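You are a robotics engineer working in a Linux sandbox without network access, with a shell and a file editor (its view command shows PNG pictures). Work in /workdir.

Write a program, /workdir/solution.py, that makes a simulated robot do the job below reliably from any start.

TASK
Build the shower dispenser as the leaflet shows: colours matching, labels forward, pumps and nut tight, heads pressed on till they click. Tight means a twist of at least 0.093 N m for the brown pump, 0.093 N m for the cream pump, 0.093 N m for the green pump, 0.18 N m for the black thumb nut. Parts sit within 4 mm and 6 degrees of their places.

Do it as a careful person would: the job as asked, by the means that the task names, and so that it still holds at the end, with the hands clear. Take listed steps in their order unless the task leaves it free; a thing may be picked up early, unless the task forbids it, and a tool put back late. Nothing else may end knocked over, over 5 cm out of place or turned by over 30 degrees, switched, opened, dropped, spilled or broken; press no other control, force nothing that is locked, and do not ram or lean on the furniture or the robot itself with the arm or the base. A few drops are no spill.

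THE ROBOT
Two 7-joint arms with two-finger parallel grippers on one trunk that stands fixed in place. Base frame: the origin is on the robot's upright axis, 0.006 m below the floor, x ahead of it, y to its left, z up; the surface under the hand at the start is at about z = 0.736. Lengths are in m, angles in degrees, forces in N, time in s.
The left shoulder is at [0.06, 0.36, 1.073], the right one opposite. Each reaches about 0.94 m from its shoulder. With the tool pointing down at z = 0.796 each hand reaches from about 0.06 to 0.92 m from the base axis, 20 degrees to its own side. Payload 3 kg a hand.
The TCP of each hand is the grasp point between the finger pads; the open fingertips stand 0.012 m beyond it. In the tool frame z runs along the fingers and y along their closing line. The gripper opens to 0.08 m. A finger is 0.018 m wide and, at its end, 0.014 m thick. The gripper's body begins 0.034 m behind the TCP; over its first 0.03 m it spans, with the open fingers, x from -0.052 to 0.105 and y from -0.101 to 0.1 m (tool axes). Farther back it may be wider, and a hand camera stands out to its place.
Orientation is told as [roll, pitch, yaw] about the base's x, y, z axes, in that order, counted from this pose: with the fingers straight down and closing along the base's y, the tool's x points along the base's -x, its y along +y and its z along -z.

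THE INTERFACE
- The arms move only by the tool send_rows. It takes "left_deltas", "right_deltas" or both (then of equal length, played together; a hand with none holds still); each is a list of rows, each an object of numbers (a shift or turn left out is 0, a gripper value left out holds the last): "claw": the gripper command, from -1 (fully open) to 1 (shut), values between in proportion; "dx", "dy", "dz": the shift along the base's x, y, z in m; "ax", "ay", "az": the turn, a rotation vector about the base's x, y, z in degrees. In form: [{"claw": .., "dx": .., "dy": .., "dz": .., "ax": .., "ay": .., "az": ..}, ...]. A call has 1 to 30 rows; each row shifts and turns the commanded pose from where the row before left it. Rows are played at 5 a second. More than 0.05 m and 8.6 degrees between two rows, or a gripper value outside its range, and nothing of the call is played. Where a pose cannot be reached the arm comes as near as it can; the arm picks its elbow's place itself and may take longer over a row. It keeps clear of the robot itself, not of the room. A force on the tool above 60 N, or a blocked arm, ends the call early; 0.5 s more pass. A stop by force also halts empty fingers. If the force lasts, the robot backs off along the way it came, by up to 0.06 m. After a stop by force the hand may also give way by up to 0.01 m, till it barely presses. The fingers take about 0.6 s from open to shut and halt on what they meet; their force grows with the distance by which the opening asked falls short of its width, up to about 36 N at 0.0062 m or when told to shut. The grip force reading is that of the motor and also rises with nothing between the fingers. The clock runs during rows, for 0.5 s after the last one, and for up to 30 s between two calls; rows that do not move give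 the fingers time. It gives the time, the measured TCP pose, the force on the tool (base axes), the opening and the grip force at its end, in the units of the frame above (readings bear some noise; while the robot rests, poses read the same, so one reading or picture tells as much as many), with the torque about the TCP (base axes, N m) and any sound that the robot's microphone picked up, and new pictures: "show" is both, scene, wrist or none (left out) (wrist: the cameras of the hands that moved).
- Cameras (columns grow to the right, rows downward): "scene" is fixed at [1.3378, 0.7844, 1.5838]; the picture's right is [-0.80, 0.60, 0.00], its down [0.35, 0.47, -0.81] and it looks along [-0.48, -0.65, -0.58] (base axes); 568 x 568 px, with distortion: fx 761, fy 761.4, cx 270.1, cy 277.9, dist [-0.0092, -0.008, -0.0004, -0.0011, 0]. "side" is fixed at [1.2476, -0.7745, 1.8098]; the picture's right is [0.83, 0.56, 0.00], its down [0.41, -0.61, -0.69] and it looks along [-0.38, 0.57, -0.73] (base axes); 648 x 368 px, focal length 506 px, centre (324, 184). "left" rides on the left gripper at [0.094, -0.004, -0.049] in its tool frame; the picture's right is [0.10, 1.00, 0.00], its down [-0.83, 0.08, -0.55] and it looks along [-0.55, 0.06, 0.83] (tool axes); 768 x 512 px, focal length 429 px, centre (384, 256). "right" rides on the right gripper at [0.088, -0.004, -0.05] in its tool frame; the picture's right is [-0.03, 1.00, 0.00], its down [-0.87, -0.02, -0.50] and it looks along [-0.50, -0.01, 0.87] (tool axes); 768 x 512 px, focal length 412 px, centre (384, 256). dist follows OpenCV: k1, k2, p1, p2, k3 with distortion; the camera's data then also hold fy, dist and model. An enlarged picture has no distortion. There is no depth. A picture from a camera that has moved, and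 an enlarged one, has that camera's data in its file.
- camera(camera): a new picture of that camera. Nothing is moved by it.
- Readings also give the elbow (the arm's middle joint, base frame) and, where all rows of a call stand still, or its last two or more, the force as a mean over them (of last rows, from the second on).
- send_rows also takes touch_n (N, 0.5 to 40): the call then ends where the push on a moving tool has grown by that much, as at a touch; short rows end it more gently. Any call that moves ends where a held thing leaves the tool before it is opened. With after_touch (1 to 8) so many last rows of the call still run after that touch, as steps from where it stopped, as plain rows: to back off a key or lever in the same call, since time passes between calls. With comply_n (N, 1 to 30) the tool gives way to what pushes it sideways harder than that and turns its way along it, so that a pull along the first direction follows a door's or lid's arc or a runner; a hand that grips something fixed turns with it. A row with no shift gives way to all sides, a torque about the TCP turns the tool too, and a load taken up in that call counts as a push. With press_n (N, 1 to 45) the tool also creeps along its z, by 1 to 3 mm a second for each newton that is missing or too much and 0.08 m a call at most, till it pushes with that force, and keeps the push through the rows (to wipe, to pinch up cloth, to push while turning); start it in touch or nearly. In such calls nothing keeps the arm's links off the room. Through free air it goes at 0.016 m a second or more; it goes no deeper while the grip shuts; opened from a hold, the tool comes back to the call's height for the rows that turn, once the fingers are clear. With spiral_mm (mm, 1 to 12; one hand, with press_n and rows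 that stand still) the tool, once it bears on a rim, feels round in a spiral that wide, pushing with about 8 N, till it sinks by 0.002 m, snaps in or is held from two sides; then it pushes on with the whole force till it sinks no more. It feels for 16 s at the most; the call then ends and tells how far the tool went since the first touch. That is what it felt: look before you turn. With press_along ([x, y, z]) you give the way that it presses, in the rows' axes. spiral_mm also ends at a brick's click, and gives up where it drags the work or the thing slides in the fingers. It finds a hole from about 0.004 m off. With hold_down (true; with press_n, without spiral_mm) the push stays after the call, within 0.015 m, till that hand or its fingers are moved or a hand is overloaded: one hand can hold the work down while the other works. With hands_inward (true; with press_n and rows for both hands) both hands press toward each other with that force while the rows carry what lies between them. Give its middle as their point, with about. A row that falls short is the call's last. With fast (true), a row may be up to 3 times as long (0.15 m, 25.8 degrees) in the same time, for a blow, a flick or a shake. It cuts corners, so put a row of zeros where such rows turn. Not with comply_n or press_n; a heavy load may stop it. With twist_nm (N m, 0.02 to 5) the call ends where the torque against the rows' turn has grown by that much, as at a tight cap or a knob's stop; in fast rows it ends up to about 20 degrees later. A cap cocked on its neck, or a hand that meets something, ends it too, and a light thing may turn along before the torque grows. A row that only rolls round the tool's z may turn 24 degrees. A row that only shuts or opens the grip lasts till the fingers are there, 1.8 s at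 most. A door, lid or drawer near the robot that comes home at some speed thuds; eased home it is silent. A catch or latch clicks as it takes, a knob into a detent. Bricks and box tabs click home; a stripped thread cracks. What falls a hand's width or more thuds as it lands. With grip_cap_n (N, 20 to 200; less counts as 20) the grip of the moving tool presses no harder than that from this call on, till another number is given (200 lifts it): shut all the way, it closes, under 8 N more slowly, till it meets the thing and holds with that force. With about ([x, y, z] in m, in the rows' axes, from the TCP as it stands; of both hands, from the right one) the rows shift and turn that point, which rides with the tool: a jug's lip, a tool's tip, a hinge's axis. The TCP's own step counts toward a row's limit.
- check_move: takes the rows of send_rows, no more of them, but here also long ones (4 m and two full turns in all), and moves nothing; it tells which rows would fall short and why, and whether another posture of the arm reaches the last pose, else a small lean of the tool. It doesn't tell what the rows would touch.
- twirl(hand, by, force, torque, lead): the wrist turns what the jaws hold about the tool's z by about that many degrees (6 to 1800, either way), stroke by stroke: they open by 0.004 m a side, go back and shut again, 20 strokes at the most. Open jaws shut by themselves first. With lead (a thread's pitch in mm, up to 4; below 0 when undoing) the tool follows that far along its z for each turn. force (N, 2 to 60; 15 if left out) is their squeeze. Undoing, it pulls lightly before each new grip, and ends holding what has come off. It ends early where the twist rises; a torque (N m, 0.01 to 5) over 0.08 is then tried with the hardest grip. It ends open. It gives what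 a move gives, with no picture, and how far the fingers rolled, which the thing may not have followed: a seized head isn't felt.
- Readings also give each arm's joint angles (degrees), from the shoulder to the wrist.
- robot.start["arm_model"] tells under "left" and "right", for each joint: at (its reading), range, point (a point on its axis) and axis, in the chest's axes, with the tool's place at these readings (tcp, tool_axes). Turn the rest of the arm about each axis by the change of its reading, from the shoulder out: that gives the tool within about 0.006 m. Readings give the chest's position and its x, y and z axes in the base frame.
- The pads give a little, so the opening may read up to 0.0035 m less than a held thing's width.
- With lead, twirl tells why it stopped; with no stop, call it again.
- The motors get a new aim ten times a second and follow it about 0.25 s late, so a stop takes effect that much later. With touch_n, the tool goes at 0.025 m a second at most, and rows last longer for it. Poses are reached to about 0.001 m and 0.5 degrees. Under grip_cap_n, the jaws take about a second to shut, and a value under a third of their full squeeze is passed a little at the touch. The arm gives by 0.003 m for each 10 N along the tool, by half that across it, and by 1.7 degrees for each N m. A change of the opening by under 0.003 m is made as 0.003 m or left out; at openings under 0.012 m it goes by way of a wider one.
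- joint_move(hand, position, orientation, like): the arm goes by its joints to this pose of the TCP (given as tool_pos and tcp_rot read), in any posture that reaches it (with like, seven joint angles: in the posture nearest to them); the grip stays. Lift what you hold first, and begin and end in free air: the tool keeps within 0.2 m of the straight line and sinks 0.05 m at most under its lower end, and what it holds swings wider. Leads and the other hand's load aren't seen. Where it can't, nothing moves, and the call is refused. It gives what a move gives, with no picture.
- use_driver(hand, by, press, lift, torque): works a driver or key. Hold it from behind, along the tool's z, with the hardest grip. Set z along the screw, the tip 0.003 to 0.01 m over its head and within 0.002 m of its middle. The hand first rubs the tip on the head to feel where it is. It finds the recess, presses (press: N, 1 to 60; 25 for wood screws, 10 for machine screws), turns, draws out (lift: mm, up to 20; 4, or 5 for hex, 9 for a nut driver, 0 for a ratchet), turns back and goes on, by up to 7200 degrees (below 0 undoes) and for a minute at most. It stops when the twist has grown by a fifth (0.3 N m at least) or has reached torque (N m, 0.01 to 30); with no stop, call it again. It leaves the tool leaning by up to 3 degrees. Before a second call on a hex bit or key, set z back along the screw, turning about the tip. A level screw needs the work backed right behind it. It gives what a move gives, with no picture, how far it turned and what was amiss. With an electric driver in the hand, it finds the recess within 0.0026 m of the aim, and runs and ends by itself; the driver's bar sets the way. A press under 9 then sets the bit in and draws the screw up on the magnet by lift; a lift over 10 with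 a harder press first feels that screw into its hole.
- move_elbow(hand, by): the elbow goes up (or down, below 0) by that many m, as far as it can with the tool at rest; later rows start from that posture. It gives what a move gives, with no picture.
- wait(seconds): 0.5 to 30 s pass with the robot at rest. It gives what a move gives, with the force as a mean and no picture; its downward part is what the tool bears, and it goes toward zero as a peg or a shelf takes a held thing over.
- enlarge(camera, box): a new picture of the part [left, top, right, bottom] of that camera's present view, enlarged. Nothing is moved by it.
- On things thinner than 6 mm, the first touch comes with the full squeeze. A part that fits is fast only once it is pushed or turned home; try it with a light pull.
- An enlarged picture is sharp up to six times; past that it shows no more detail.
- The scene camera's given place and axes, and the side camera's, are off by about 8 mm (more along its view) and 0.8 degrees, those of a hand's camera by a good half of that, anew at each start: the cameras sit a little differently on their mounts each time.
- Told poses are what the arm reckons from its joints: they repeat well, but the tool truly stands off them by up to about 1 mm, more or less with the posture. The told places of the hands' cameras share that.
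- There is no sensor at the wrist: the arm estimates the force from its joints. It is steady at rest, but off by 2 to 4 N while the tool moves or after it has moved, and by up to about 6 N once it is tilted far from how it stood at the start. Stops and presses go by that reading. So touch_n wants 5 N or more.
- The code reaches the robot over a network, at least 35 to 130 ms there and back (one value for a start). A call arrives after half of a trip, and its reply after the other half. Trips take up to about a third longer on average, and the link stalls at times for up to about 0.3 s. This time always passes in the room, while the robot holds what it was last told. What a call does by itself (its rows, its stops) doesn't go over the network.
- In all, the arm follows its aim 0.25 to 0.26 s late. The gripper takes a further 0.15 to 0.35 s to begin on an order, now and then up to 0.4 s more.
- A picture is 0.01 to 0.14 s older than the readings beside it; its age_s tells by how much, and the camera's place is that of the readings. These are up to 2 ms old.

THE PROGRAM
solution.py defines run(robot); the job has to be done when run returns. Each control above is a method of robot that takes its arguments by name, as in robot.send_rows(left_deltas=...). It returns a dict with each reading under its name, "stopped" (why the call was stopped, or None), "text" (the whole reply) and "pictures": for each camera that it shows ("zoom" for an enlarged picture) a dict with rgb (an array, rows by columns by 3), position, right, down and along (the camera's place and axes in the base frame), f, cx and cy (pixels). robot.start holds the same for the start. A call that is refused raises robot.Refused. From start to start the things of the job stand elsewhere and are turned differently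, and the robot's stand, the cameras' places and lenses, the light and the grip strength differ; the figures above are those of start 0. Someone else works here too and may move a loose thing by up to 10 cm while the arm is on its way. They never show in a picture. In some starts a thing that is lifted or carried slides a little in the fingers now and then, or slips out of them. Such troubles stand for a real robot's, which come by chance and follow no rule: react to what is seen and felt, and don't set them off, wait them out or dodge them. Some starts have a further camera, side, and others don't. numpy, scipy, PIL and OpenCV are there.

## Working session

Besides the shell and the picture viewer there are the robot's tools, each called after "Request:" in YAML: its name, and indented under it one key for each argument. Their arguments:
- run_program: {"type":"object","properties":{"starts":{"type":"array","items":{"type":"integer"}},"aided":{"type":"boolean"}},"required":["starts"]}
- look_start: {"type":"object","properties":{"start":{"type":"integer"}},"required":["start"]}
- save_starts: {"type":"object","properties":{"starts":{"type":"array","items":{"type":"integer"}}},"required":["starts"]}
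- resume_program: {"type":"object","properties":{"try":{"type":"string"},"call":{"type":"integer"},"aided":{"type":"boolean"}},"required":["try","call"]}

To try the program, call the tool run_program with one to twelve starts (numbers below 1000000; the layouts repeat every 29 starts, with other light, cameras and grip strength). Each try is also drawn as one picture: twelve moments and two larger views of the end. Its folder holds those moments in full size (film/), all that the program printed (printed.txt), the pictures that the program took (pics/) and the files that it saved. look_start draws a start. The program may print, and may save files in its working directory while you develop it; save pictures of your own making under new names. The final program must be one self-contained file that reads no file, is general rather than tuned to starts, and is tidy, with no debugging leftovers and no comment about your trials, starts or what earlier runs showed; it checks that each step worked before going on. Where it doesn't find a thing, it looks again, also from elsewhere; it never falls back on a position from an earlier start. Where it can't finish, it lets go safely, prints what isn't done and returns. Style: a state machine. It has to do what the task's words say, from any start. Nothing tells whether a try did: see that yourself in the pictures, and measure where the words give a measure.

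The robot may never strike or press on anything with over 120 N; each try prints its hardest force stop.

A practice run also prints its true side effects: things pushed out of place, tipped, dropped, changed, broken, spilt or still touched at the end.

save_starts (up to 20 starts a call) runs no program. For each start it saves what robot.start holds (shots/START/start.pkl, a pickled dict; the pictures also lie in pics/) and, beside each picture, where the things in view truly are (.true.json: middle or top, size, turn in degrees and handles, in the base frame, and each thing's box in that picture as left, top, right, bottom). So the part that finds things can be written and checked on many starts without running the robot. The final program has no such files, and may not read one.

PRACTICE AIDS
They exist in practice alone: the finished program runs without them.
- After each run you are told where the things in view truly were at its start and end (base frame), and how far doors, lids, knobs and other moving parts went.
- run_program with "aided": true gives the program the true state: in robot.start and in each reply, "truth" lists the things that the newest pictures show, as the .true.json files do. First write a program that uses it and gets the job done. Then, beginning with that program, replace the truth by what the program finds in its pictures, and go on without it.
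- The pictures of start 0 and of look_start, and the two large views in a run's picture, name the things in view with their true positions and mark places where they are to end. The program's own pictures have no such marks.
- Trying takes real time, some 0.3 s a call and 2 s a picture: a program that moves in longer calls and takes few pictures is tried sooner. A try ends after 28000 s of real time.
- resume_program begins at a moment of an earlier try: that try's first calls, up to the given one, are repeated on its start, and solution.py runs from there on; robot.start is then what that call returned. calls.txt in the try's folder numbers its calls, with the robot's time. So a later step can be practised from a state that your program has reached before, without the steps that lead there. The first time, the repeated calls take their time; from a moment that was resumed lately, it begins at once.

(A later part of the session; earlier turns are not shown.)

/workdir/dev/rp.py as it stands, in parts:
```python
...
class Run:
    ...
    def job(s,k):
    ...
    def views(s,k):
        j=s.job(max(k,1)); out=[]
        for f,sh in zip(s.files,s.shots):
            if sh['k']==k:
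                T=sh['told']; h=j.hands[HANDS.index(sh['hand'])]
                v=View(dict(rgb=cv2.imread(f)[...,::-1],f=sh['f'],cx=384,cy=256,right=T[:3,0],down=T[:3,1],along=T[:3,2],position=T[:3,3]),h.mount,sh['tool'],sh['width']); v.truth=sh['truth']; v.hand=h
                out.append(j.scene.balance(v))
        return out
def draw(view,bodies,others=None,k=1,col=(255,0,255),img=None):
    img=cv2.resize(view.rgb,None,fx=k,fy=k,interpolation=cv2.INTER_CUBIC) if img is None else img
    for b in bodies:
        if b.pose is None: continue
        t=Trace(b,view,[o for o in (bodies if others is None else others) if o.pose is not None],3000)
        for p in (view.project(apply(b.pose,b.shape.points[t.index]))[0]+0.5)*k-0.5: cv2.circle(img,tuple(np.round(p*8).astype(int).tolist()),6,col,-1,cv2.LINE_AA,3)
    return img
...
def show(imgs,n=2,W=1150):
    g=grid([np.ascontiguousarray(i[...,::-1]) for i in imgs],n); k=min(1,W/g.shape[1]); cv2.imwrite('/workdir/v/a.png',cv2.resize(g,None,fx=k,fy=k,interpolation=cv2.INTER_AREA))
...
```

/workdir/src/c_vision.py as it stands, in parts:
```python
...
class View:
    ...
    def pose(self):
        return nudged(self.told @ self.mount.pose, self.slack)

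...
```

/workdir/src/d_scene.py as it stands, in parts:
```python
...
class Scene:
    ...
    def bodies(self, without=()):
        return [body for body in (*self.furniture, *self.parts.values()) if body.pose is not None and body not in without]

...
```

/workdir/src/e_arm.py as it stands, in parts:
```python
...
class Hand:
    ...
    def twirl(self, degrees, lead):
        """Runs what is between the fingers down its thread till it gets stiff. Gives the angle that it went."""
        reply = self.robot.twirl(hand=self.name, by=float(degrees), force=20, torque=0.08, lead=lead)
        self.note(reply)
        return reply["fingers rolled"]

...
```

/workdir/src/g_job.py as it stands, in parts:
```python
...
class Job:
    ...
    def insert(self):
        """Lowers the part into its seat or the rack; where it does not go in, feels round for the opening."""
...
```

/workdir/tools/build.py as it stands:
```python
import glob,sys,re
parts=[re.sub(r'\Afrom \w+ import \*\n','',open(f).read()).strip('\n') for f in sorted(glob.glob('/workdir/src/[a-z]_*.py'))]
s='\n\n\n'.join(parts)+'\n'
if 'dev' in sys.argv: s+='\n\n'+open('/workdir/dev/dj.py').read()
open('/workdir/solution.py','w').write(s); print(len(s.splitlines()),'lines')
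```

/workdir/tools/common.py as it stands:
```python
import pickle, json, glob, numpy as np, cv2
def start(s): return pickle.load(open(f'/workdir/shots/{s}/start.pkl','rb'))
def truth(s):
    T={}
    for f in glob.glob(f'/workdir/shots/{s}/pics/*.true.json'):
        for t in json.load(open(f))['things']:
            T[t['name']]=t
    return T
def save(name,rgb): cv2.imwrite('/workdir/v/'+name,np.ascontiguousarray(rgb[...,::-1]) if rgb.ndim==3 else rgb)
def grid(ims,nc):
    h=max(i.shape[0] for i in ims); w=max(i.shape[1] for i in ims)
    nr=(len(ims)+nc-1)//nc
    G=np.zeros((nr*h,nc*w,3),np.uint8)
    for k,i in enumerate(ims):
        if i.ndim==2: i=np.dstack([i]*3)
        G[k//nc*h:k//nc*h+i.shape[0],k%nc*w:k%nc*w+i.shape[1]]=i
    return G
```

```bash
cd /workdir; sed -i 's/force=20, torque=0.08, lead=lead/force=20, torque=0.04, lead=lead/' src/e_arm.py; rm SURVEY; python tools/build.py dev; python -m pyflakes solution.py 2>/dev/null | head; cd dev; OPENBLAS_NUM_THREADS=1 timeout 500 python t12.py 20 2>&1 | tail -15
```

```text
2822 lines
20 103s !ghe:Rr10/2.7 bbo:Rr100/2.5 bbo:Rr70/2.8 bpu:Lk70/1.9 gpu:R40/3.2 cpu:Lk100/3.3 bnu:Lr10/4.5 bnu:FAIL(12,0) bhe:Rr0/2.5 che:Lr50/6.0 che:FAIL(12,0)
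```

```bash
cd /workdir/dev; cat t12.py; cat ../tools/par.sh; OPENBLAS_NUM_THREADS=1 python top.py 20 21 22 23 24 25 26 27
```

```text
# offline planning over the layouts
from t13 import *
def rest(S,p,m):
    if not m.grip: return m.goal
    g=m.goal.copy()
    if m.purpose=='rack': g[2,3]=S.at(RACK_HOLES[0])[2]; return g
    if tilt(g)<30: g=about(apply(g,p.core),swing(g[:3,2],Z))@g
    g[2,3]-=apply(g,p.shape.corners)[:,2].min()-S.fixture.pose[2,3]; return g
if __name__=='__main__':
  for s in map(int,sys.argv[1:]):
    S,H=setup(s); t0=time.time(); o=[]
    for p in S.parts.values(): p.faced=True; p.n=0
    early=[p for p in S.loose() if boxed_in(S,H,p)]; last=None
    while S.loose():
        t1=time.time(); kind=min((p.kind for p in S.loose()),key=STEPS.index)
        ps=early or [p for p in S.loose() if p.kind==kind]; due=not early
        P=Planner(S,H,last) if last in ps else min((Planner(S,H,p) for p in ps),key=lambda P:P.pick_cost); p=P.part
        if not P.picks and (b:=hindrance(S,H,p)): p=b; P=Planner(S,H,b); due=False
        m=P.best([] if due else ['seat']); p.n+=1; txt=('' if due else '!')+p.colour[0]+p.kind[:2]+':'; last=p
        if not m or p.n>5: txt+='FAIL(%d,%d)'%(len(P.exits()),len(P.picks)); m=None
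        else: txt+='%s%s%d/%.1f'%(m.hand.name[0].upper(),{'seat':'','rack':'k','spot':'r','rake':'RAKE%d@%d'%(norm(m.way_out[-1])/MM,angle((P.place@m.entry)[:3,2],-Z))+'_','shove':'SHOVE'}[m.purpose],round(m.grip.leans) if m.grip else 0,m.cost)+'SW'*bool(m.grip and apart(m.entry,m.grip.poses,MM,3)>1)
        if not m or m.purpose=='seat': p.pose=S.seat(p) if m else None; p.done=True
        else: p.pose=rest(S,p,m)
        if p in early and (p.done or not boxed_in(S,H,p)): early.remove(p)
        if not(p.done and m and m.cost<3): o.append(txt+('(%ds)'%(time.time()-t1) if time.time()-t1>10 else ''))
    print(s,'%.0fs'%(time.time()-t0),*o,flush=True)
#!/bin/bash
# par.sh script args...: split args over two processes
export OPENBLAS_NUM_THREADS=1; f=$1; shift; a=("$@"); n=$(( (${#a[@]}+1)/2 ))
python $f "${a[@]:0:$n}" > /tmp/o1 2>&1 & python $f "${a[@]:$n}" > /tmp/o2 2>&1; wait; cat /tmp/o1 /tmp/o2
```

View /workdir/v/a.png

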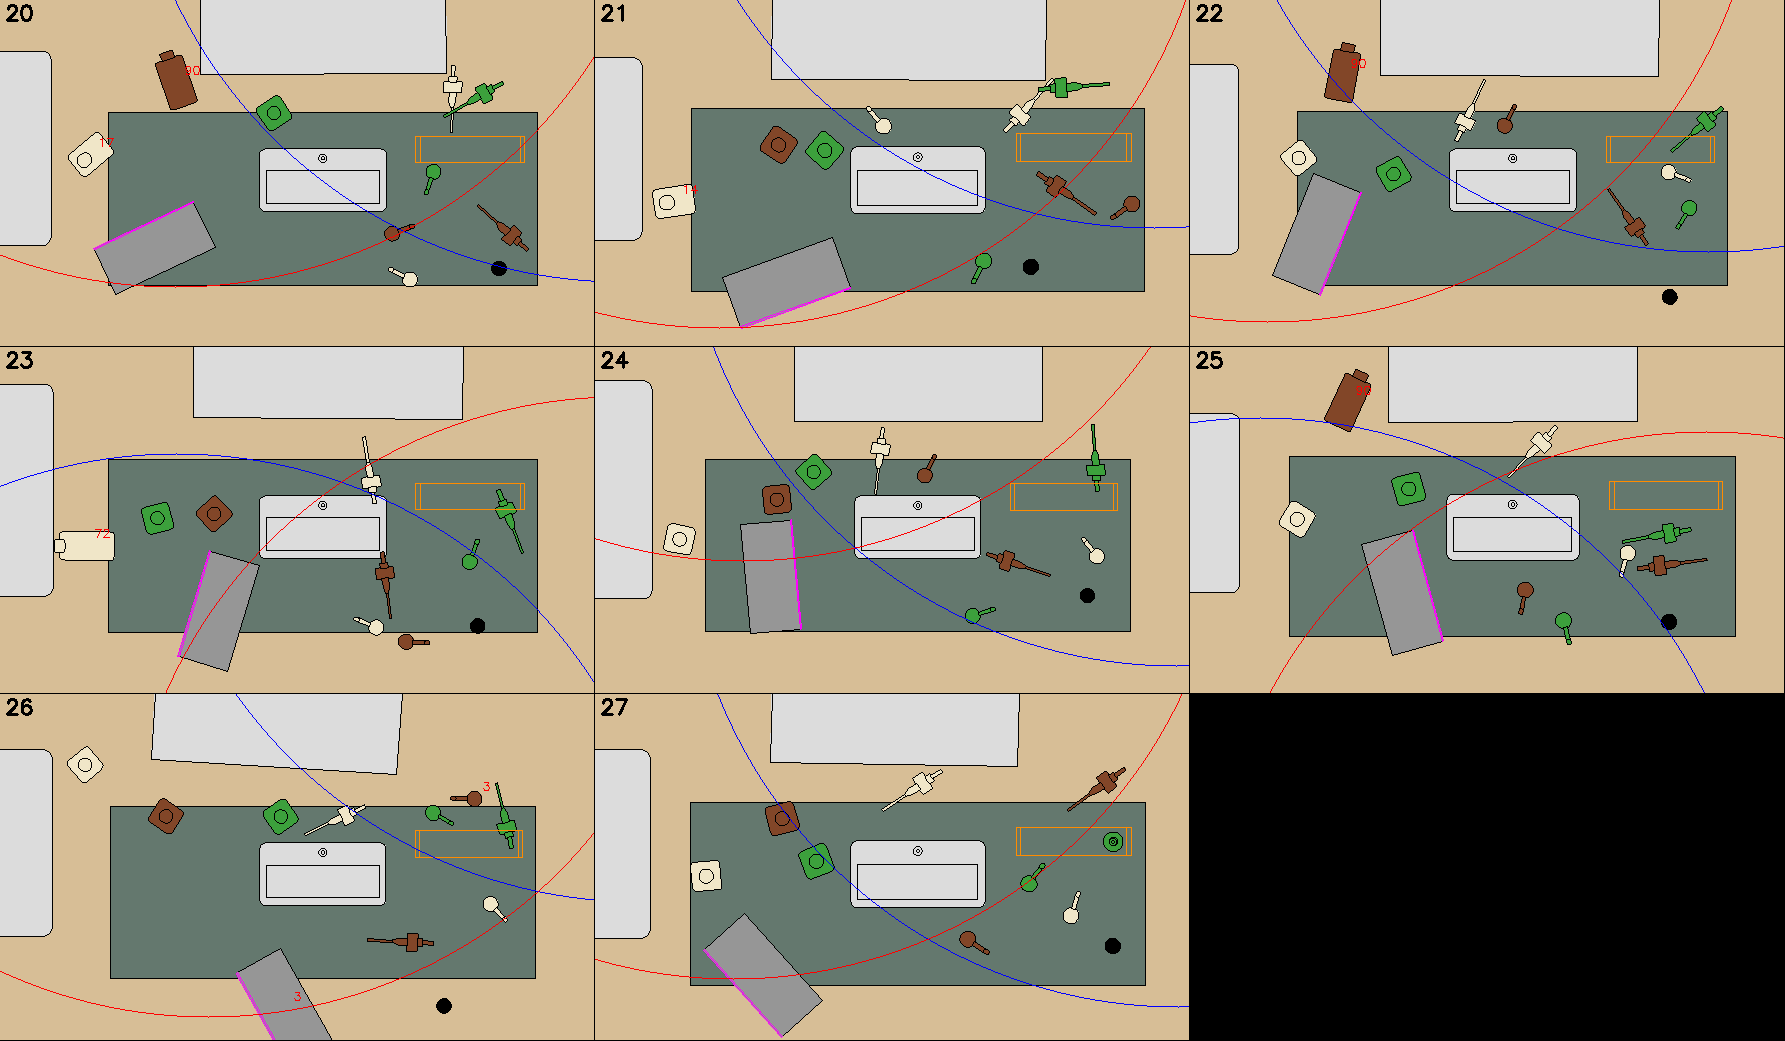

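Request:
run_program:
  starts: [20,21,22,23,24,25,26,27]
  aided: true

```text
start 20: the program ran to its end; ended at 1575 s after 718 calls; force stops 0; side effects: none; picture: runs/037_start20/film.png
truly, at the start (base frame, m): brown dispenser bottle middle [0.524, -0.366, 0.748], turned 18.0 degrees; cream dispenser bottle middle [0.646, -0.504, 0.776], turned 129.0 degrees; green dispenser bottle middle [0.58, -0.207, 0.78], turned -147.0 degrees; lock plate middle [0.796, -0.402, 0.742], turned -65.0 degrees; brown pump middle [0.769, 0.16, 0.748], turned -53.0 degrees; cream pump middle [0.56, 0.081, 0.739], turned -82.0 degrees; green pump middle [0.561, 0.115, 0.741], turned -150.0 degrees; black thumb nut middle [0.835, 0.154, 0.742], turned 56.0 degrees; brown pump head middle [0.772, -0.006, 0.744], turned -160.0 degrees; cream pump head middle [0.844, -0.002, 0.744], turned -29.0 degrees; green pump head middle [0.69, 0.045, 0.744], turned 70.0 degrees; shower dispenser leaflet middle [0.431, -0.127, 0.851], turned 89.0 degrees; dispenser holder middle [0.689, -0.129, 0.794], turned 89.0 degrees; dispenser work board middle [0.719, -0.129, 0.765], turned 89.0 degrees
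truly, at the end (base frame, m): brown dispenser bottle middle [0.7, -0.191, 0.788], turned 87.0 degrees; cream dispenser bottle middle [0.7, -0.129, 0.788], turned 87.0 degrees; green dispenser bottle middle [0.701, -0.067, 0.788], turned 87.0 degrees; lock plate middle [0.683, -0.129, 0.847], turned 89.0 degrees; brown pump middle [0.7, -0.191, 0.811], turned 11.0 degrees; cream pump middle [0.7, -0.129, 0.811], turned -27.0 degrees; green pump middle [0.701, -0.067, 0.811], turned 90.0 degrees; black thumb nut middle [0.722, 0.096, 0.742], turned 56.0 degrees; brown pump head middle [0.772, -0.006, 0.744], turned -160.0 degrees; cream pump head middle [0.844, -0.002, 0.744], turned -29.0 degrees; green pump head middle [0.717, 0.048, 0.744], turned 90.0 degrees; dispenser work board middle [0.719, -0.129, 0.765], turned 89.0 degrees; dispenser holder middle [0.689, -0.129, 0.794], turned 89.0 degrees; shower dispenser leaflet middle [0.43, -0.126, 0.851], turned 89.0 degrees
Trouble: the green bottle slipped out of the fingers
Trouble: the brown bottle is not where it was
Trouble: the green bottle met something on its way down
Trouble: the green bottle met something on its way down
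Trouble: the green bottle met something on its way down
Trouble: the green bottle met something on its way down
STOPPED
END t=1575 real 2185

start 21: the program ran to its end; ended at 2344 s after 883 calls; force stops 0; side effects: none; picture: runs/037_start21/film.png
truly, at the start (base frame, m): brown dispenser bottle middle [0.573, -0.379, 0.781], turned 133.0 degrees; cream dispenser bottle middle [0.624, -0.565, 0.776], turned 85.0 degrees; green dispenser bottle middle [0.598, -0.308, 0.781], turned -144.0 degrees; lock plate middle [0.793, -0.416, 0.741], turned 97.0 degrees; brown pump middle [0.753, 0.056, 0.747], turned -38.0 degrees; cream pump middle [0.601, 0.029, 0.748], turned 39.0 degrees; green pump middle [0.587, 0.107, 0.738], turned 174.0 degrees; black thumb nut middle [0.856, -0.027, 0.74], turned -38.0 degrees; brown pump head middle [0.798, 0.142, 0.742], turned 22.0 degrees; cream pump head middle [0.569, -0.214, 0.742], turned -62.0 degrees; green pump head middle [0.84, -0.107, 0.742], turned 51.0 degrees; shower dispenser leaflet middle [0.421, -0.129, 0.863], turned 77.0 degrees; dispenser holder middle [0.679, -0.173, 0.796], turned 77.0 degrees; dispenser work board middle [0.709, -0.18, 0.765], turned 77.0 degrees; blue pyjama top middle [0.516, -0.708, 0.76], its own corners (two of the hem, then the upper outer ends) [[0.529, -0.63, 0.729], [0.521, -0.702, 0.729], [0.409, -0.734, 0.729], [0.603, -0.672, 0.729]], the middle of its top edge [0.474, -0.785, 0.733], 21% lying open
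truly, at the end (base frame, m): brown dispenser bottle middle [0.68, -0.237, 0.789], turned 77.0 degrees; cream dispenser bottle middle [0.694, -0.173, 0.789], turned 76.0 degrees; green dispenser bottle middle [0.709, -0.11, 0.789], turned 77.0 degrees; lock plate middle [0.676, -0.17, 0.852], turned 77.0 degrees; brown pump middle [0.68, -0.237, 0.813], turned 1.0 degrees; cream pump middle [0.694, -0.173, 0.813], turned 15.0 degrees; green pump middle [0.709, -0.11, 0.813], turned -135.0 degrees; black thumb nut middle [0.645, -0.162, 0.854], turned -121.0 degrees; brown pump head middle [0.693, -0.24, 0.871], turned 79.0 degrees; cream pump head middle [0.708, -0.176, 0.871], turned 77.0 degrees; green pump head middle [0.723, -0.113, 0.871], turned 77.0 degrees
Trouble: the fingers did not get the brown pump
Trouble: the fingers did not get the cream pump
The dispenser is built.
END t=2344 real 3533

start 22: the program ran to its end; ended at 2514 s after 970 calls; force stops 0; side effects: none; picture: runs/037_start22/film.png
truly, at the start (base frame, m): brown dispenser bottle middle [0.47, -0.302, 0.746], turned 160.0 degrees; cream dispenser bottle middle [0.596, -0.395, 0.778], turned -149.0 degrees; green dispenser bottle middle [0.646, -0.248, 0.778], turned 111.0 degrees; lock plate middle [0.722, -0.385, 0.74], turned 149.0 degrees; brown pump middle [0.774, 0.114, 0.747], turned -64.0 degrees; cream pump middle [0.565, -0.11, 0.747], turned -124.0 degrees; green pump middle [0.652, 0.246, 0.747], turned -160.0 degrees; black thumb nut middle [0.912, 0.16, 0.731], turned 23.0 degrees; brown pump head middle [0.586, -0.051, 0.741], turned -127.0 degrees; cream pump head middle [0.719, 0.202, 0.741], turned 150.0 degrees; green pump head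 middle [0.786, 0.205, 0.741], turned 51.0 degrees; dispenser holder middle [0.686, -0.06, 0.792], turned 81.0 degrees; shower dispenser leaflet middle [0.423, -0.007, 0.865], turned 81.0 degrees; dispenser work board middle [0.716, -0.065, 0.762], turned 81.0 degrees
truly, at the end (base frame, m): brown dispenser bottle middle [0.69, -0.123, 0.785], turned 80.0 degrees; cream dispenser bottle middle [0.699, -0.062, 0.785], turned 79.0 degrees; green dispenser bottle middle [0.709, -0.001, 0.785], turned 80.0 degrees; lock plate middle [0.681, -0.059, 0.845], turned 80.0 degrees; brown pump middle [0.69, -0.123, 0.808], turned 13.0 degrees; cream pump middle [0.699, -0.062, 0.808], turned -49.0 degrees; green pump middle [0.709, -0.001, 0.808], turned 69.0 degrees; black thumb nut middle [0.653, -0.054, 0.847], turned -23.0 degrees; brown pump head middle [0.703, -0.125, 0.862], turned 81.0 degrees; cream pump head middle [0.748, -0.329, 0.741], turned 19.0 degrees; green pump head middle [0.722, -0.003, 0.863], turned 81.0 degrees
Trouble: the cream bottle does not go into its place
Trouble: the cream head slipped out of the fingers
Trouble: the fingers did not get the cream head
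Trouble: the cream head slipped out of the fingers
Not done: cream head
END t=2514 real 3338

start 23: the program ran to its end; ended at 1992 s after 722 calls; force stops 0; side effects: none; picture: runs/037_start23/film.png
truly, at the start (base frame, m): brown dispenser bottle middle [0.749, 0.209, 0.792], turned -145.0 degrees; cream dispenser bottle middle [0.725, 0.425, 0.772], turned -102.0 degrees; green dispenser bottle middle [0.754, 0.3, 0.792], turned -172.0 degrees; lock plate middle [0.593, 0.222, 0.754], turned 156.0 degrees; brown pump middle [0.6, -0.052, 0.76], turned 100.0 degrees; cream pump middle [0.787, -0.048, 0.76], turned 81.0 degrees; green pump middle [0.676, -0.263, 0.76], turned 114.0 degrees; black thumb nut middle [0.516, -0.189, 0.754], turned -125.0 degrees; brown pump head middle [0.503, -0.085, 0.747], turned -11.0 degrees; cream pump head middle [0.541, -0.016, 0.755], turned 150.0 degrees; green pump head middle [0.632, -0.196, 0.755], turned 62.0 degrees; dispenser holder middle [0.705, 0.038, 0.806], turned -97.0 degrees; dispenser work board middle [0.676, 0.042, 0.777], turned -97.0 degrees
truly, at the end (base frame, m): brown dispenser bottle middle [0.702, 0.1, 0.799], turned -97.0 degrees; cream dispenser bottle middle [0.696, 0.039, 0.799], turned -98.0 degrees; green dispenser bottle middle [0.687, -0.022, 0.799], turned -99.0 degrees; lock plate middle [0.712, 0.036, 0.859], turned -98.0 degrees; brown pump middle [0.702, 0.1, 0.822], turned 119.0 degrees; cream pump middle [0.696, 0.039, 0.822], turned -25.0 degrees; green pump middle [0.687, -0.022, 0.822], turned 122.0 degrees; black thumb nut middle [0.741, 0.033, 0.861], turned 25.0 degrees; brown pump head middle [0.689, 0.102, 0.877], turned -98.0 degrees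; cream pump head middle [0.682, 0.041, 0.877], turned -97.0 degrees; green pump head middle [0.674, -0.02, 0.877], turned -98.0 degrees
Trouble: the black nut slipped out of the fingers
The dispenser is built.
END t=1992 real 2710

start 24: the program ran to its end; ended at 1392 s after 706 calls; force stops 0; side effects: shower set pump0 is still touched; shower set pump0 does not stay where it was left; shower set bottle0 does not stay where it was left; picture: runs/037_start24/film.png
truly, at the start (base frame, m): brown dispenser bottle middle [0.727, -0.141, 0.789], turned 110.0 degrees; cream dispenser bottle middle [0.826, -0.279, 0.781], turned 2.0 degrees; green dispenser bottle middle [0.67, -0.094, 0.789], turned -124.0 degrees; lock plate middle [0.85, -0.121, 0.752], turned -161.0 degrees; brown pump middle [0.738, 0.262, 0.759], turned 79.0 degrees; cream pump middle [0.627, 0.004, 0.75], turned 7.0 degrees; green pump middle [0.542, 0.342, 0.759], turned -158.0 degrees; black thumb nut middle [0.76, 0.381, 0.751], turned -100.0 degrees; brown pump head middle [0.621, 0.085, 0.753], turned -104.0 degrees; cream pump head middle [0.687, 0.371, 0.753], turned -39.0 degrees; green pump head middle [0.829, 0.22, 0.753], turned -148.0 degrees; shower dispenser leaflet middle [0.465, 0.029, 0.862], turned 104.0 degrees; dispenser holder middle [0.717, 0.09, 0.803], turned 104.0 degrees; dispenser work board middle [0.746, 0.097, 0.774], turned 104.0 degrees
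truly, at the end (base frame, m): brown dispenser bottle middle [0.728, 0.334, 0.793], turned 37.0 degrees; cream dispenser bottle middle [0.728, 0.092, 0.797], turned 104.0 degrees; green dispenser bottle middle [0.714, 0.151, 0.797], turned 104.0 degrees; lock plate middle [0.85, -0.121, 0.752], turned -161.0 degrees; brown pump middle [0.724, 0.339, 0.821], turned -57.0 degrees; cream pump middle [0.728, 0.092, 0.819], turned -77.0 degrees; green pump middle [0.714, 0.151, 0.819], turned -22.0 degrees; black thumb nut middle [0.76, 0.381, 0.751], turned -101.0 degrees; brown pump head middle [0.788, 0.33, 0.753], turned -72.0 degrees; cream pump head middle [0.687, 0.371, 0.753], turned -39.0 degrees; green pump head middle [0.829, 0.22, 0.753], turned -148.0 degrees; dispenser work board middle [0.746, 0.097, 0.774], turned 104.0 degrees; dispenser holder middle [0.717, 0.09, 0.803], turned 104.0 degrees; shower dispenser leaflet middle [0.465, 0.029, 0.862], turned 103.0 degrees
Trouble: the fingers met something on their way to the brown pump
Trouble: the brown pump was not found
Trouble: the fingers did not get the cream pump
Trouble: the brown pump does not go into its place
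Trouble: the brown pump does not go into its place
Trouble: the brown pump has slid in the fingers
STOPPED
END t=1392 real 1956

start 25: the program ran to its end; ended at 1703 s after 724 calls; force stops 0; side effects: none; picture: runs/037_start25/film.png
truly, at the start (base frame, m): brown dispenser bottle middle [0.894, 0.243, 0.762], turned 34.0 degrees; cream dispenser bottle middle [0.697, 0.321, 0.795], turned 149.0 degrees; green dispenser bottle middle [0.752, 0.142, 0.795], turned -72.0 degrees; lock plate middle [0.584, 0.147, 0.756], turned 17.0 degrees; brown pump middle [0.644, -0.286, 0.763], turned -77.0 degrees; cream pump middle [0.818, -0.055, 0.754], turned 138.0 degrees; green pump middle [0.689, -0.26, 0.763], turned 99.0 degrees; black thumb nut middle [0.551, -0.284, 0.755], turned 71.0 degrees; brown pump head middle [0.581, -0.048, 0.757], turned -100.0 degrees; cream pump head middle [0.646, -0.211, 0.757], turned -104.0 degrees; green pump head middle [0.534, -0.117, 0.757], turned -73.0 degrees; dispenser holder middle [0.695, -0.027, 0.809], turned -88.0 degrees; dispenser work board middle [0.664, -0.028, 0.779], turned -88.0 degrees
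truly, at the end (base frame, m): brown dispenser bottle middle [0.682, 0.036, 0.803], turned -88.0 degrees; cream dispenser bottle middle [0.684, -0.028, 0.803], turned -90.0 degrees; green dispenser bottle middle [0.686, -0.092, 0.803], turned -87.0 degrees; lock plate middle [0.704, -0.027, 0.864], turned -89.0 degrees; brown pump middle [0.682, 0.036, 0.827], turned 0.0 degrees; cream pump middle [0.684, -0.028, 0.826], turned -144.0 degrees; green pump middle [0.686, -0.092, 0.827], turned 159.0 degrees; black thumb nut middle [0.732, -0.026, 0.867], turned 167.0 degrees; brown pump head middle [0.669, 0.035, 0.883], turned -87.0 degrees; cream pump head middle [0.67, -0.028, 0.883], turned -88.0 degrees; green pump head middle [0.672, -0.092, 0.883], turned -88.0 degrees
Trouble: the cream bottle slipped out of the fingers
Trouble: the fingers did not get the cream pump
The dispenser is built.
END t=1704 real 2339

start 26: the program ran to its end; ended at 1950 s after 772 calls; force stops 0; side effects: none; picture: runs/037_start26/film.png
truly, at the start (base frame, m): brown dispenser bottle middle [0.501, -0.549, 0.775], turned 131.0 degrees; cream dispenser bottle middle [0.387, -0.653, 0.767], turned 26.0 degrees; green dispenser bottle middle [0.549, -0.371, 0.775], turned 19.0 degrees; lock plate middle [0.85, -0.444, 0.735], turned 14.0 degrees; brown pump middle [0.793, -0.236, 0.745], turned 41.0 degrees; cream pump middle [0.577, -0.287, 0.745], turned 84.0 degrees; green pump middle [0.64, -0.023, 0.745], turned 28.0 degrees; black thumb nut middle [0.911, -0.195, 0.729], turned 125.0 degrees; brown pump head middle [0.599, -0.075, 0.731], turned -15.0 degrees; cream pump head middle [0.784, -0.074, 0.739], turned 118.0 degrees; green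 pump head middle [0.615, -0.123, 0.739], turned 135.0 degrees; shower dispenser leaflet middle [0.383, -0.332, 0.847], turned 72.0 degrees; dispenser holder middle [0.656, -0.329, 0.789], turned 75.0 degrees; dispenser work board middle [0.685, -0.337, 0.76], turned 75.0 degrees
truly, at the end (base frame, m): brown dispenser bottle middle [0.652, -0.392, 0.783], turned 75.0 degrees; cream dispenser bottle middle [0.667, -0.332, 0.783], turned 74.0 degrees; green dispenser bottle middle [0.682, -0.274, 0.783], turned 75.0 degrees; lock plate middle [0.65, -0.329, 0.842], turned 75.0 degrees; brown pump middle [0.652, -0.392, 0.806], turned -25.0 degrees; cream pump middle [0.667, -0.332, 0.806], turned 177.0 degrees; green pump middle [0.682, -0.274, 0.806], turned -91.0 degrees; black thumb nut middle [0.622, -0.321, 0.844], turned -151.0 degrees; brown pump head middle [0.664, -0.395, 0.859], turned 75.0 degrees; cream pump head middle [0.68, -0.336, 0.859], turned 75.0 degrees; green pump head middle [0.694, -0.277, 0.859], turned 76.0 degrees
Trouble: the brown pump does not go into its place
The dispenser is built.
END t=1950 real 2721

start 27: the program ran to its end; ended at 1918 s after 697 calls; force stops 0; side effects: none; picture: runs/037_start27/film.png
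truly, at the start (base frame, m): brown dispenser bottle middle [0.594, -0.248, 0.782], turned 109.0 degrees; cream dispenser bottle middle [0.694, -0.364, 0.782], turned -171.0 degrees; green dispenser bottle middle [0.659, -0.188, 0.782], turned -156.0 degrees; lock plate middle [0.849, -0.263, 0.742], turned 45.0 degrees; brown pump middle [0.516, 0.256, 0.739], turned -140.0 degrees; cream pump middle [0.536, -0.041, 0.739], turned -143.0 degrees; green pump middle [0.598, 0.288, 0.795], turned -7.0 degrees; black thumb nut middle [0.766, 0.298, 0.741], turned 108.0 degrees; brown pump head middle [0.777, 0.076, 0.743], turned 149.0 degrees; cream pump head middle [0.708, 0.231, 0.743], turned -105.0 degrees; green pump head middle [0.663, 0.164, 0.743], turned -124.0 degrees; shower dispenser leaflet middle [0.407, -0.077, 0.849], turned 93.0 degrees; dispenser holder middle [0.67, -0.023, 0.797], turned 94.0 degrees; dispenser work board middle [0.702, -0.022, 0.765], turned 94.0 degrees
truly, at the end (base frame, m): brown dispenser bottle middle [0.685, -0.088, 0.79], turned 92.0 degrees; cream dispenser bottle middle [0.682, -0.023, 0.79], turned 92.0 degrees; green dispenser bottle middle [0.678, 0.042, 0.79], turned 91.0 degrees; lock plate middle [0.663, -0.024, 0.852], turned 93.0 degrees; brown pump middle [0.685, -0.088, 0.814], turned 13.0 degrees; cream pump middle [0.682, -0.023, 0.814], turned -20.0 degrees; green pump middle [0.678, 0.042, 0.814], turned -4.0 degrees; black thumb nut middle [0.633, -0.026, 0.855], turned 172.0 degrees; brown pump head middle [0.699, -0.087, 0.871], turned 94.0 degrees; cream pump head middle [0.696, -0.023, 0.872], turned 94.0 degrees; green pump head middle [0.692, 0.043, 0.871], turned 93.0 degrees
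Trouble: the green pump does not go into its place
Trouble: the black nut does not go into its place
Trouble: the green head slipped out of the fingers
The dispenser is built.
END t=1918 real 2615
```

```bash
cd /workdir; python tools/lg.py 037_start24 -q | cut -c1-200
```

```text
4 PLAN bhe spot left lean 0 w 23.8 cost 1.9 [ 0. 0. 16.]
17 PLAN gbo seat left lean 0 w 21.3 cost 0.8 [ 0. 0. 96.]
23 INSER gbo misfit 0.6 1.1 0.1 False pecks 1
30 PLAN bbo seat right lean 0 w 21.3 cost 0.8 [ 0. 0. 96.]
36 INSER bbo misfit 0.2 1.2 0.3 False pecks 1
43 PLAN cbo spot right lean 0 w 21.3 cost 2.1 [ 0. 0. 96.]
54 PLAN cbo seat left lean 0 w 21.3 cost 0.7 [ 0. 0. 96.]
60 INSER cbo misfit 0.3 0.7 0.2 False pecks 1
67 PLAN gpu seat left lean 90 w 29.4 cost 4.4 [1. 5. 8.]
73 INSER gpu misfit 1.6 6.1 0.0 False pecks 3
75 SCREW gpu misfit 1.7 0.2 0.0 cpu 0
81 PLAN bpu rack left lean 90 w 32.6 cost 4.4 [2. 9. 8.]
87 INSER bpu misfit 366.7 -1.7 0.2 False pecks 1
92 PLAN bpu seat left lean 0 w 29.4 cost 0.9 [ 0. 0. 18.]
98 INSER bpu misfit 0.5 6.6 0.1 False pecks 1
100 SCREW bpu misfit 0.5 6.6 0.1 False
100 Trouble: the fingers met something on their way to the brown pump
103 INSPE bpu LOST[0.738, -0.014, 0.936]
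105 #363 l joint   z 0.9214 F [0.4, -0.2, 0.7] w 41.3 g 0.1  | heard: thud
105 SEARC bpu LOST[0.791, 0.112, 0.769] cpu 43
105 Trouble: the brown pump was not found
108 SEARC bpu tilt 86.5/92 err [-1. 0.5 -1. ] yaw -6.0 cpu 7
114 PLAN cpu spot left lean 110 w 6.2 cost 4.6 [ 0. 3. 41.]
116 Trouble: the fingers did not get the cream pump
122 PLAN cpu spot left lean 110 w 29.4 cost 4.4 [1. 5. 7.]
133 PLAN cpu rack left lean 100 w 29.4 cost 2.6 [0. 5. 8.]
139 INSER cpu misfit 306.3 -12.9 0.3 False pecks 1
144 PLAN cpu seat left lean 0 w 29.4 cost 0.8 [ 0. 0. 18.]
150 INSER cpu misfit 0.7 7.1 0.1 False pecks 1
152 SCREW cpu misfit 0.7 2.0 0.0 cpu 0
159 PLAN bpu rack left lean 40 w 6.2 cost 2.8 [ 0. 2. 44.]
165 INSER bpu misfit 249.9 72.3 0.3 False pecks 7
165 Trouble: the brown pump does not go into its place
168 PLAN bpu rack left lean 40 w 7.3 cost 0.3 [ 0. 1. 44.]
171 INSER bpu misfit 365.1 72.0 0.1 False pecks 19
171 Trouble: the brown pump does not go into its place
174 PLAN bpu spot left lean 37 w 7.3 cost 1.1 [ 1. 1. 44.]
176 Trouble: the brown pump has slid in the fingers
179 PLAN bpu spot left lean 25 w 7.3 cost 1.3 [ 0. -0. 44.]
182 Trouble: the brown pump met something on its way down
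185 PLAN bpu spot left lean 25 w 7.3 cost 1.5 [ 0. 0. 44.]
188 Trouble: the brown pump met something on its way down
191 PLAN bpu spot left lean 25 w 7.3 cost 1.5 [ 0. 0. 44.]
194 Trouble: the brown pump met something on its way down
197 PLAN bpu spot left lean 25 w 7.3 cost 1.5 [ 0. 0. 44.]
200 Trouble: the brown pump met something on its way down
203 STOPPED
203 END t=1392 real 1956
```

```bash
cd /workdir; python tools/lg.py 037_start24 97 110 -v | cut -c1-190;  python tools/lg.py 037_start24 156 163 -v | cut -c1-190; cd dev; cat > /tmp/a.py <<'E'
import sys; sys.path.insert(0,'/workdir/dev')
from rp import *
R=Run('037_start24'); out=[]
for k in (100,103,157):
  vs=R.views(k); j=R.job(k+1)
  out+=[draw(v,j.scene.bodies()) for v in vs][:2]
  for v in vs: print(k,v.hand.name,[(n,t['centre'],t.get('tilt')) for n,t in v.truth.items() if n in('brown pump','brown dispenser bottle')])
show(out[:6])
for k in (100,101): 
  j=R.job(k); print([ (h.name,h.pose[:3,3].round(4),np.degrees(h.posture).round()) for h in j.hands], j.part.pose[:3,3])
E
OPENBLAS_NUM_THREADS=1 python /tmp/a.py
```

```text
97 AIM bpu tilt 0.2/1 err [ 0.6 -0.3 -0.2] yaw -44.5 misfit 1.5 92.6 0.2 mate [-0.5 0.4] hold [-0.3 0.1 -0.1 -0.6 -0.4 -1.8]
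98 #342 l [-0.8, 2.0, -0.0]  z 0.9405 F [1.5, -0.4, -0.5] w 28.4 g 59.7  |
98 #343 l [0.0, 0.0, -89.0] {touch_n: 6} z 0.8549 F [0.9, -0.2, 1.8] w 28.4 g 59.6 STOP row 30: touch |
98 INSER bpu misfit 0.5 6.6 0.1 False pecks 1
99 #344 l  {w: 37.4} z 0.8551 F [1.1, 0.4, 2.0] w 37.3 g 0.1  |
99 #345 l [-0.0, -0.0, 50.0] {touch_n: 15} z 0.9049 F [1.1, 0.0, -1.4] w 37.3 g 0.0  |
100 #347 l  {w: 41.4} z 0.9059 F [1.2, 0.9, -0.4] w 41.3 g 0.0  |
100 #349 l [0.2, -0.6, -50.0] {touch_n: 7} z 0.8895 F [1.1, -0.2, 1.1] w 41.3 g 0.1 STOP row 5: touch |
100 SCREW bpu misfit 0.5 6.6 0.1 False
100 Trouble: the fingers met something on their way to the brown pump
101 #350 l [-0.1, 0.2, 16.4] {touch_n: 20} z 0.9061 F [1.3, -0.6, -0.1] w 41.3 g 0.1  |
103 INSPE bpu LOST[0.738, -0.014, 0.936]
105 #363 l joint   z 0.9214 F [0.4, -0.2, 0.7] w 41.3 g 0.1  | heard: thud
105 SEARC bpu LOST[0.791, 0.112, 0.769] cpu 43
105 Trouble: the brown pump was not found
108 SEARC bpu tilt 86.5/92 err [-1. 0.5 -1. ] yaw -6.0 cpu 7
109 INSPE bpu tilt 92.7/92 err [-0.7 -0.5 0.2] yaw -5.9
156 INSPE bpu tilt 92.4/92 err [-1. 0.3 -0.5] yaw -6.6
159 PLAN bpu rack left lean 40 w 6.2 cost 2.8 [ 0. 2. 44.]
160 #550 l  {w: 18.2} z 0.8778 F [0.5, 1.1, -1.3] w 18.2 g 0.1  |
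160 #555 l  {w: 18.2} z 0.7984 F [1.5, 1.9, 1.1] w 18.2 g 0.0  |
160 APPRO bpu tilt 92.4/92 err [-0.8 -0.9 -0.5] yaw -5.6 cpu 0
161 #557 l [-0.2, -40.8, -30.5] {touch_n: 7} z 0.7682 F [0.4, 0.4, -0.6] w 18.2 g 0.1  |
161 #558 l  {w: 0.0} z 0.7682 F [0.4, 0.3, -0.5] w 5.3 g 59.8  |
161 #559 l [0.0, 0.0, 10.0] {touch_n: 15} z 0.7776 F [2.4, 0.1, -0.4] w 5.3 g 60.1  |
161 #560 l [0.0, 0.0, 50.0] {touch_n: 15} z 0.8284 F [1.5, 0.6, -1.6] w 5.3 g 60.0  |
162 GAUGE bpu tilt 92.7/92 err [-0.7 -0.3 0.4] yaw -4.3 hold [ 0.2 -0.1 -0.6 0.1 0.2 -0.4]
100 left [('brown dispenser bottle', [0.737, 0.031, 0.848], 1), ('brown pump', [0.736, 0.031, 0.877], 1)]
103 left [('brown dispenser bottle', [0.71, 0.059, 0.91], 4), ('brown pump', [0.709, 0.057, 0.939], 4)]
103 left [('brown dispenser bottle', [0.751, -0.005, 0.911], 33), ('brown pump', [0.738, -0.014, 0.936], 33)]
[('left', array([0.7412, 0.0336, 0.9049]), array([ 24.,  49.,   2.,  69.,  -1.,  63., -12.])), ('right', array([ 0.3904, -0.5938,  1.1926]), array([-35., -28.,  -0., 129.,  -0.,  79., -35.]))] [0.74170381 0.03340265 0.83710685]
[('left', array([0.7417, 0.0334, 0.8895]), array([ 25.,  50.,   2.,  70.,  -1.,  61., -44.])), ('right', array([ 0.3904, -0.5938,  1.1926]), array([-35., -28.,  -0., 129.,  -0.,  79., -35.]))] [0.74185952 0.03276399 0.83712484]
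```

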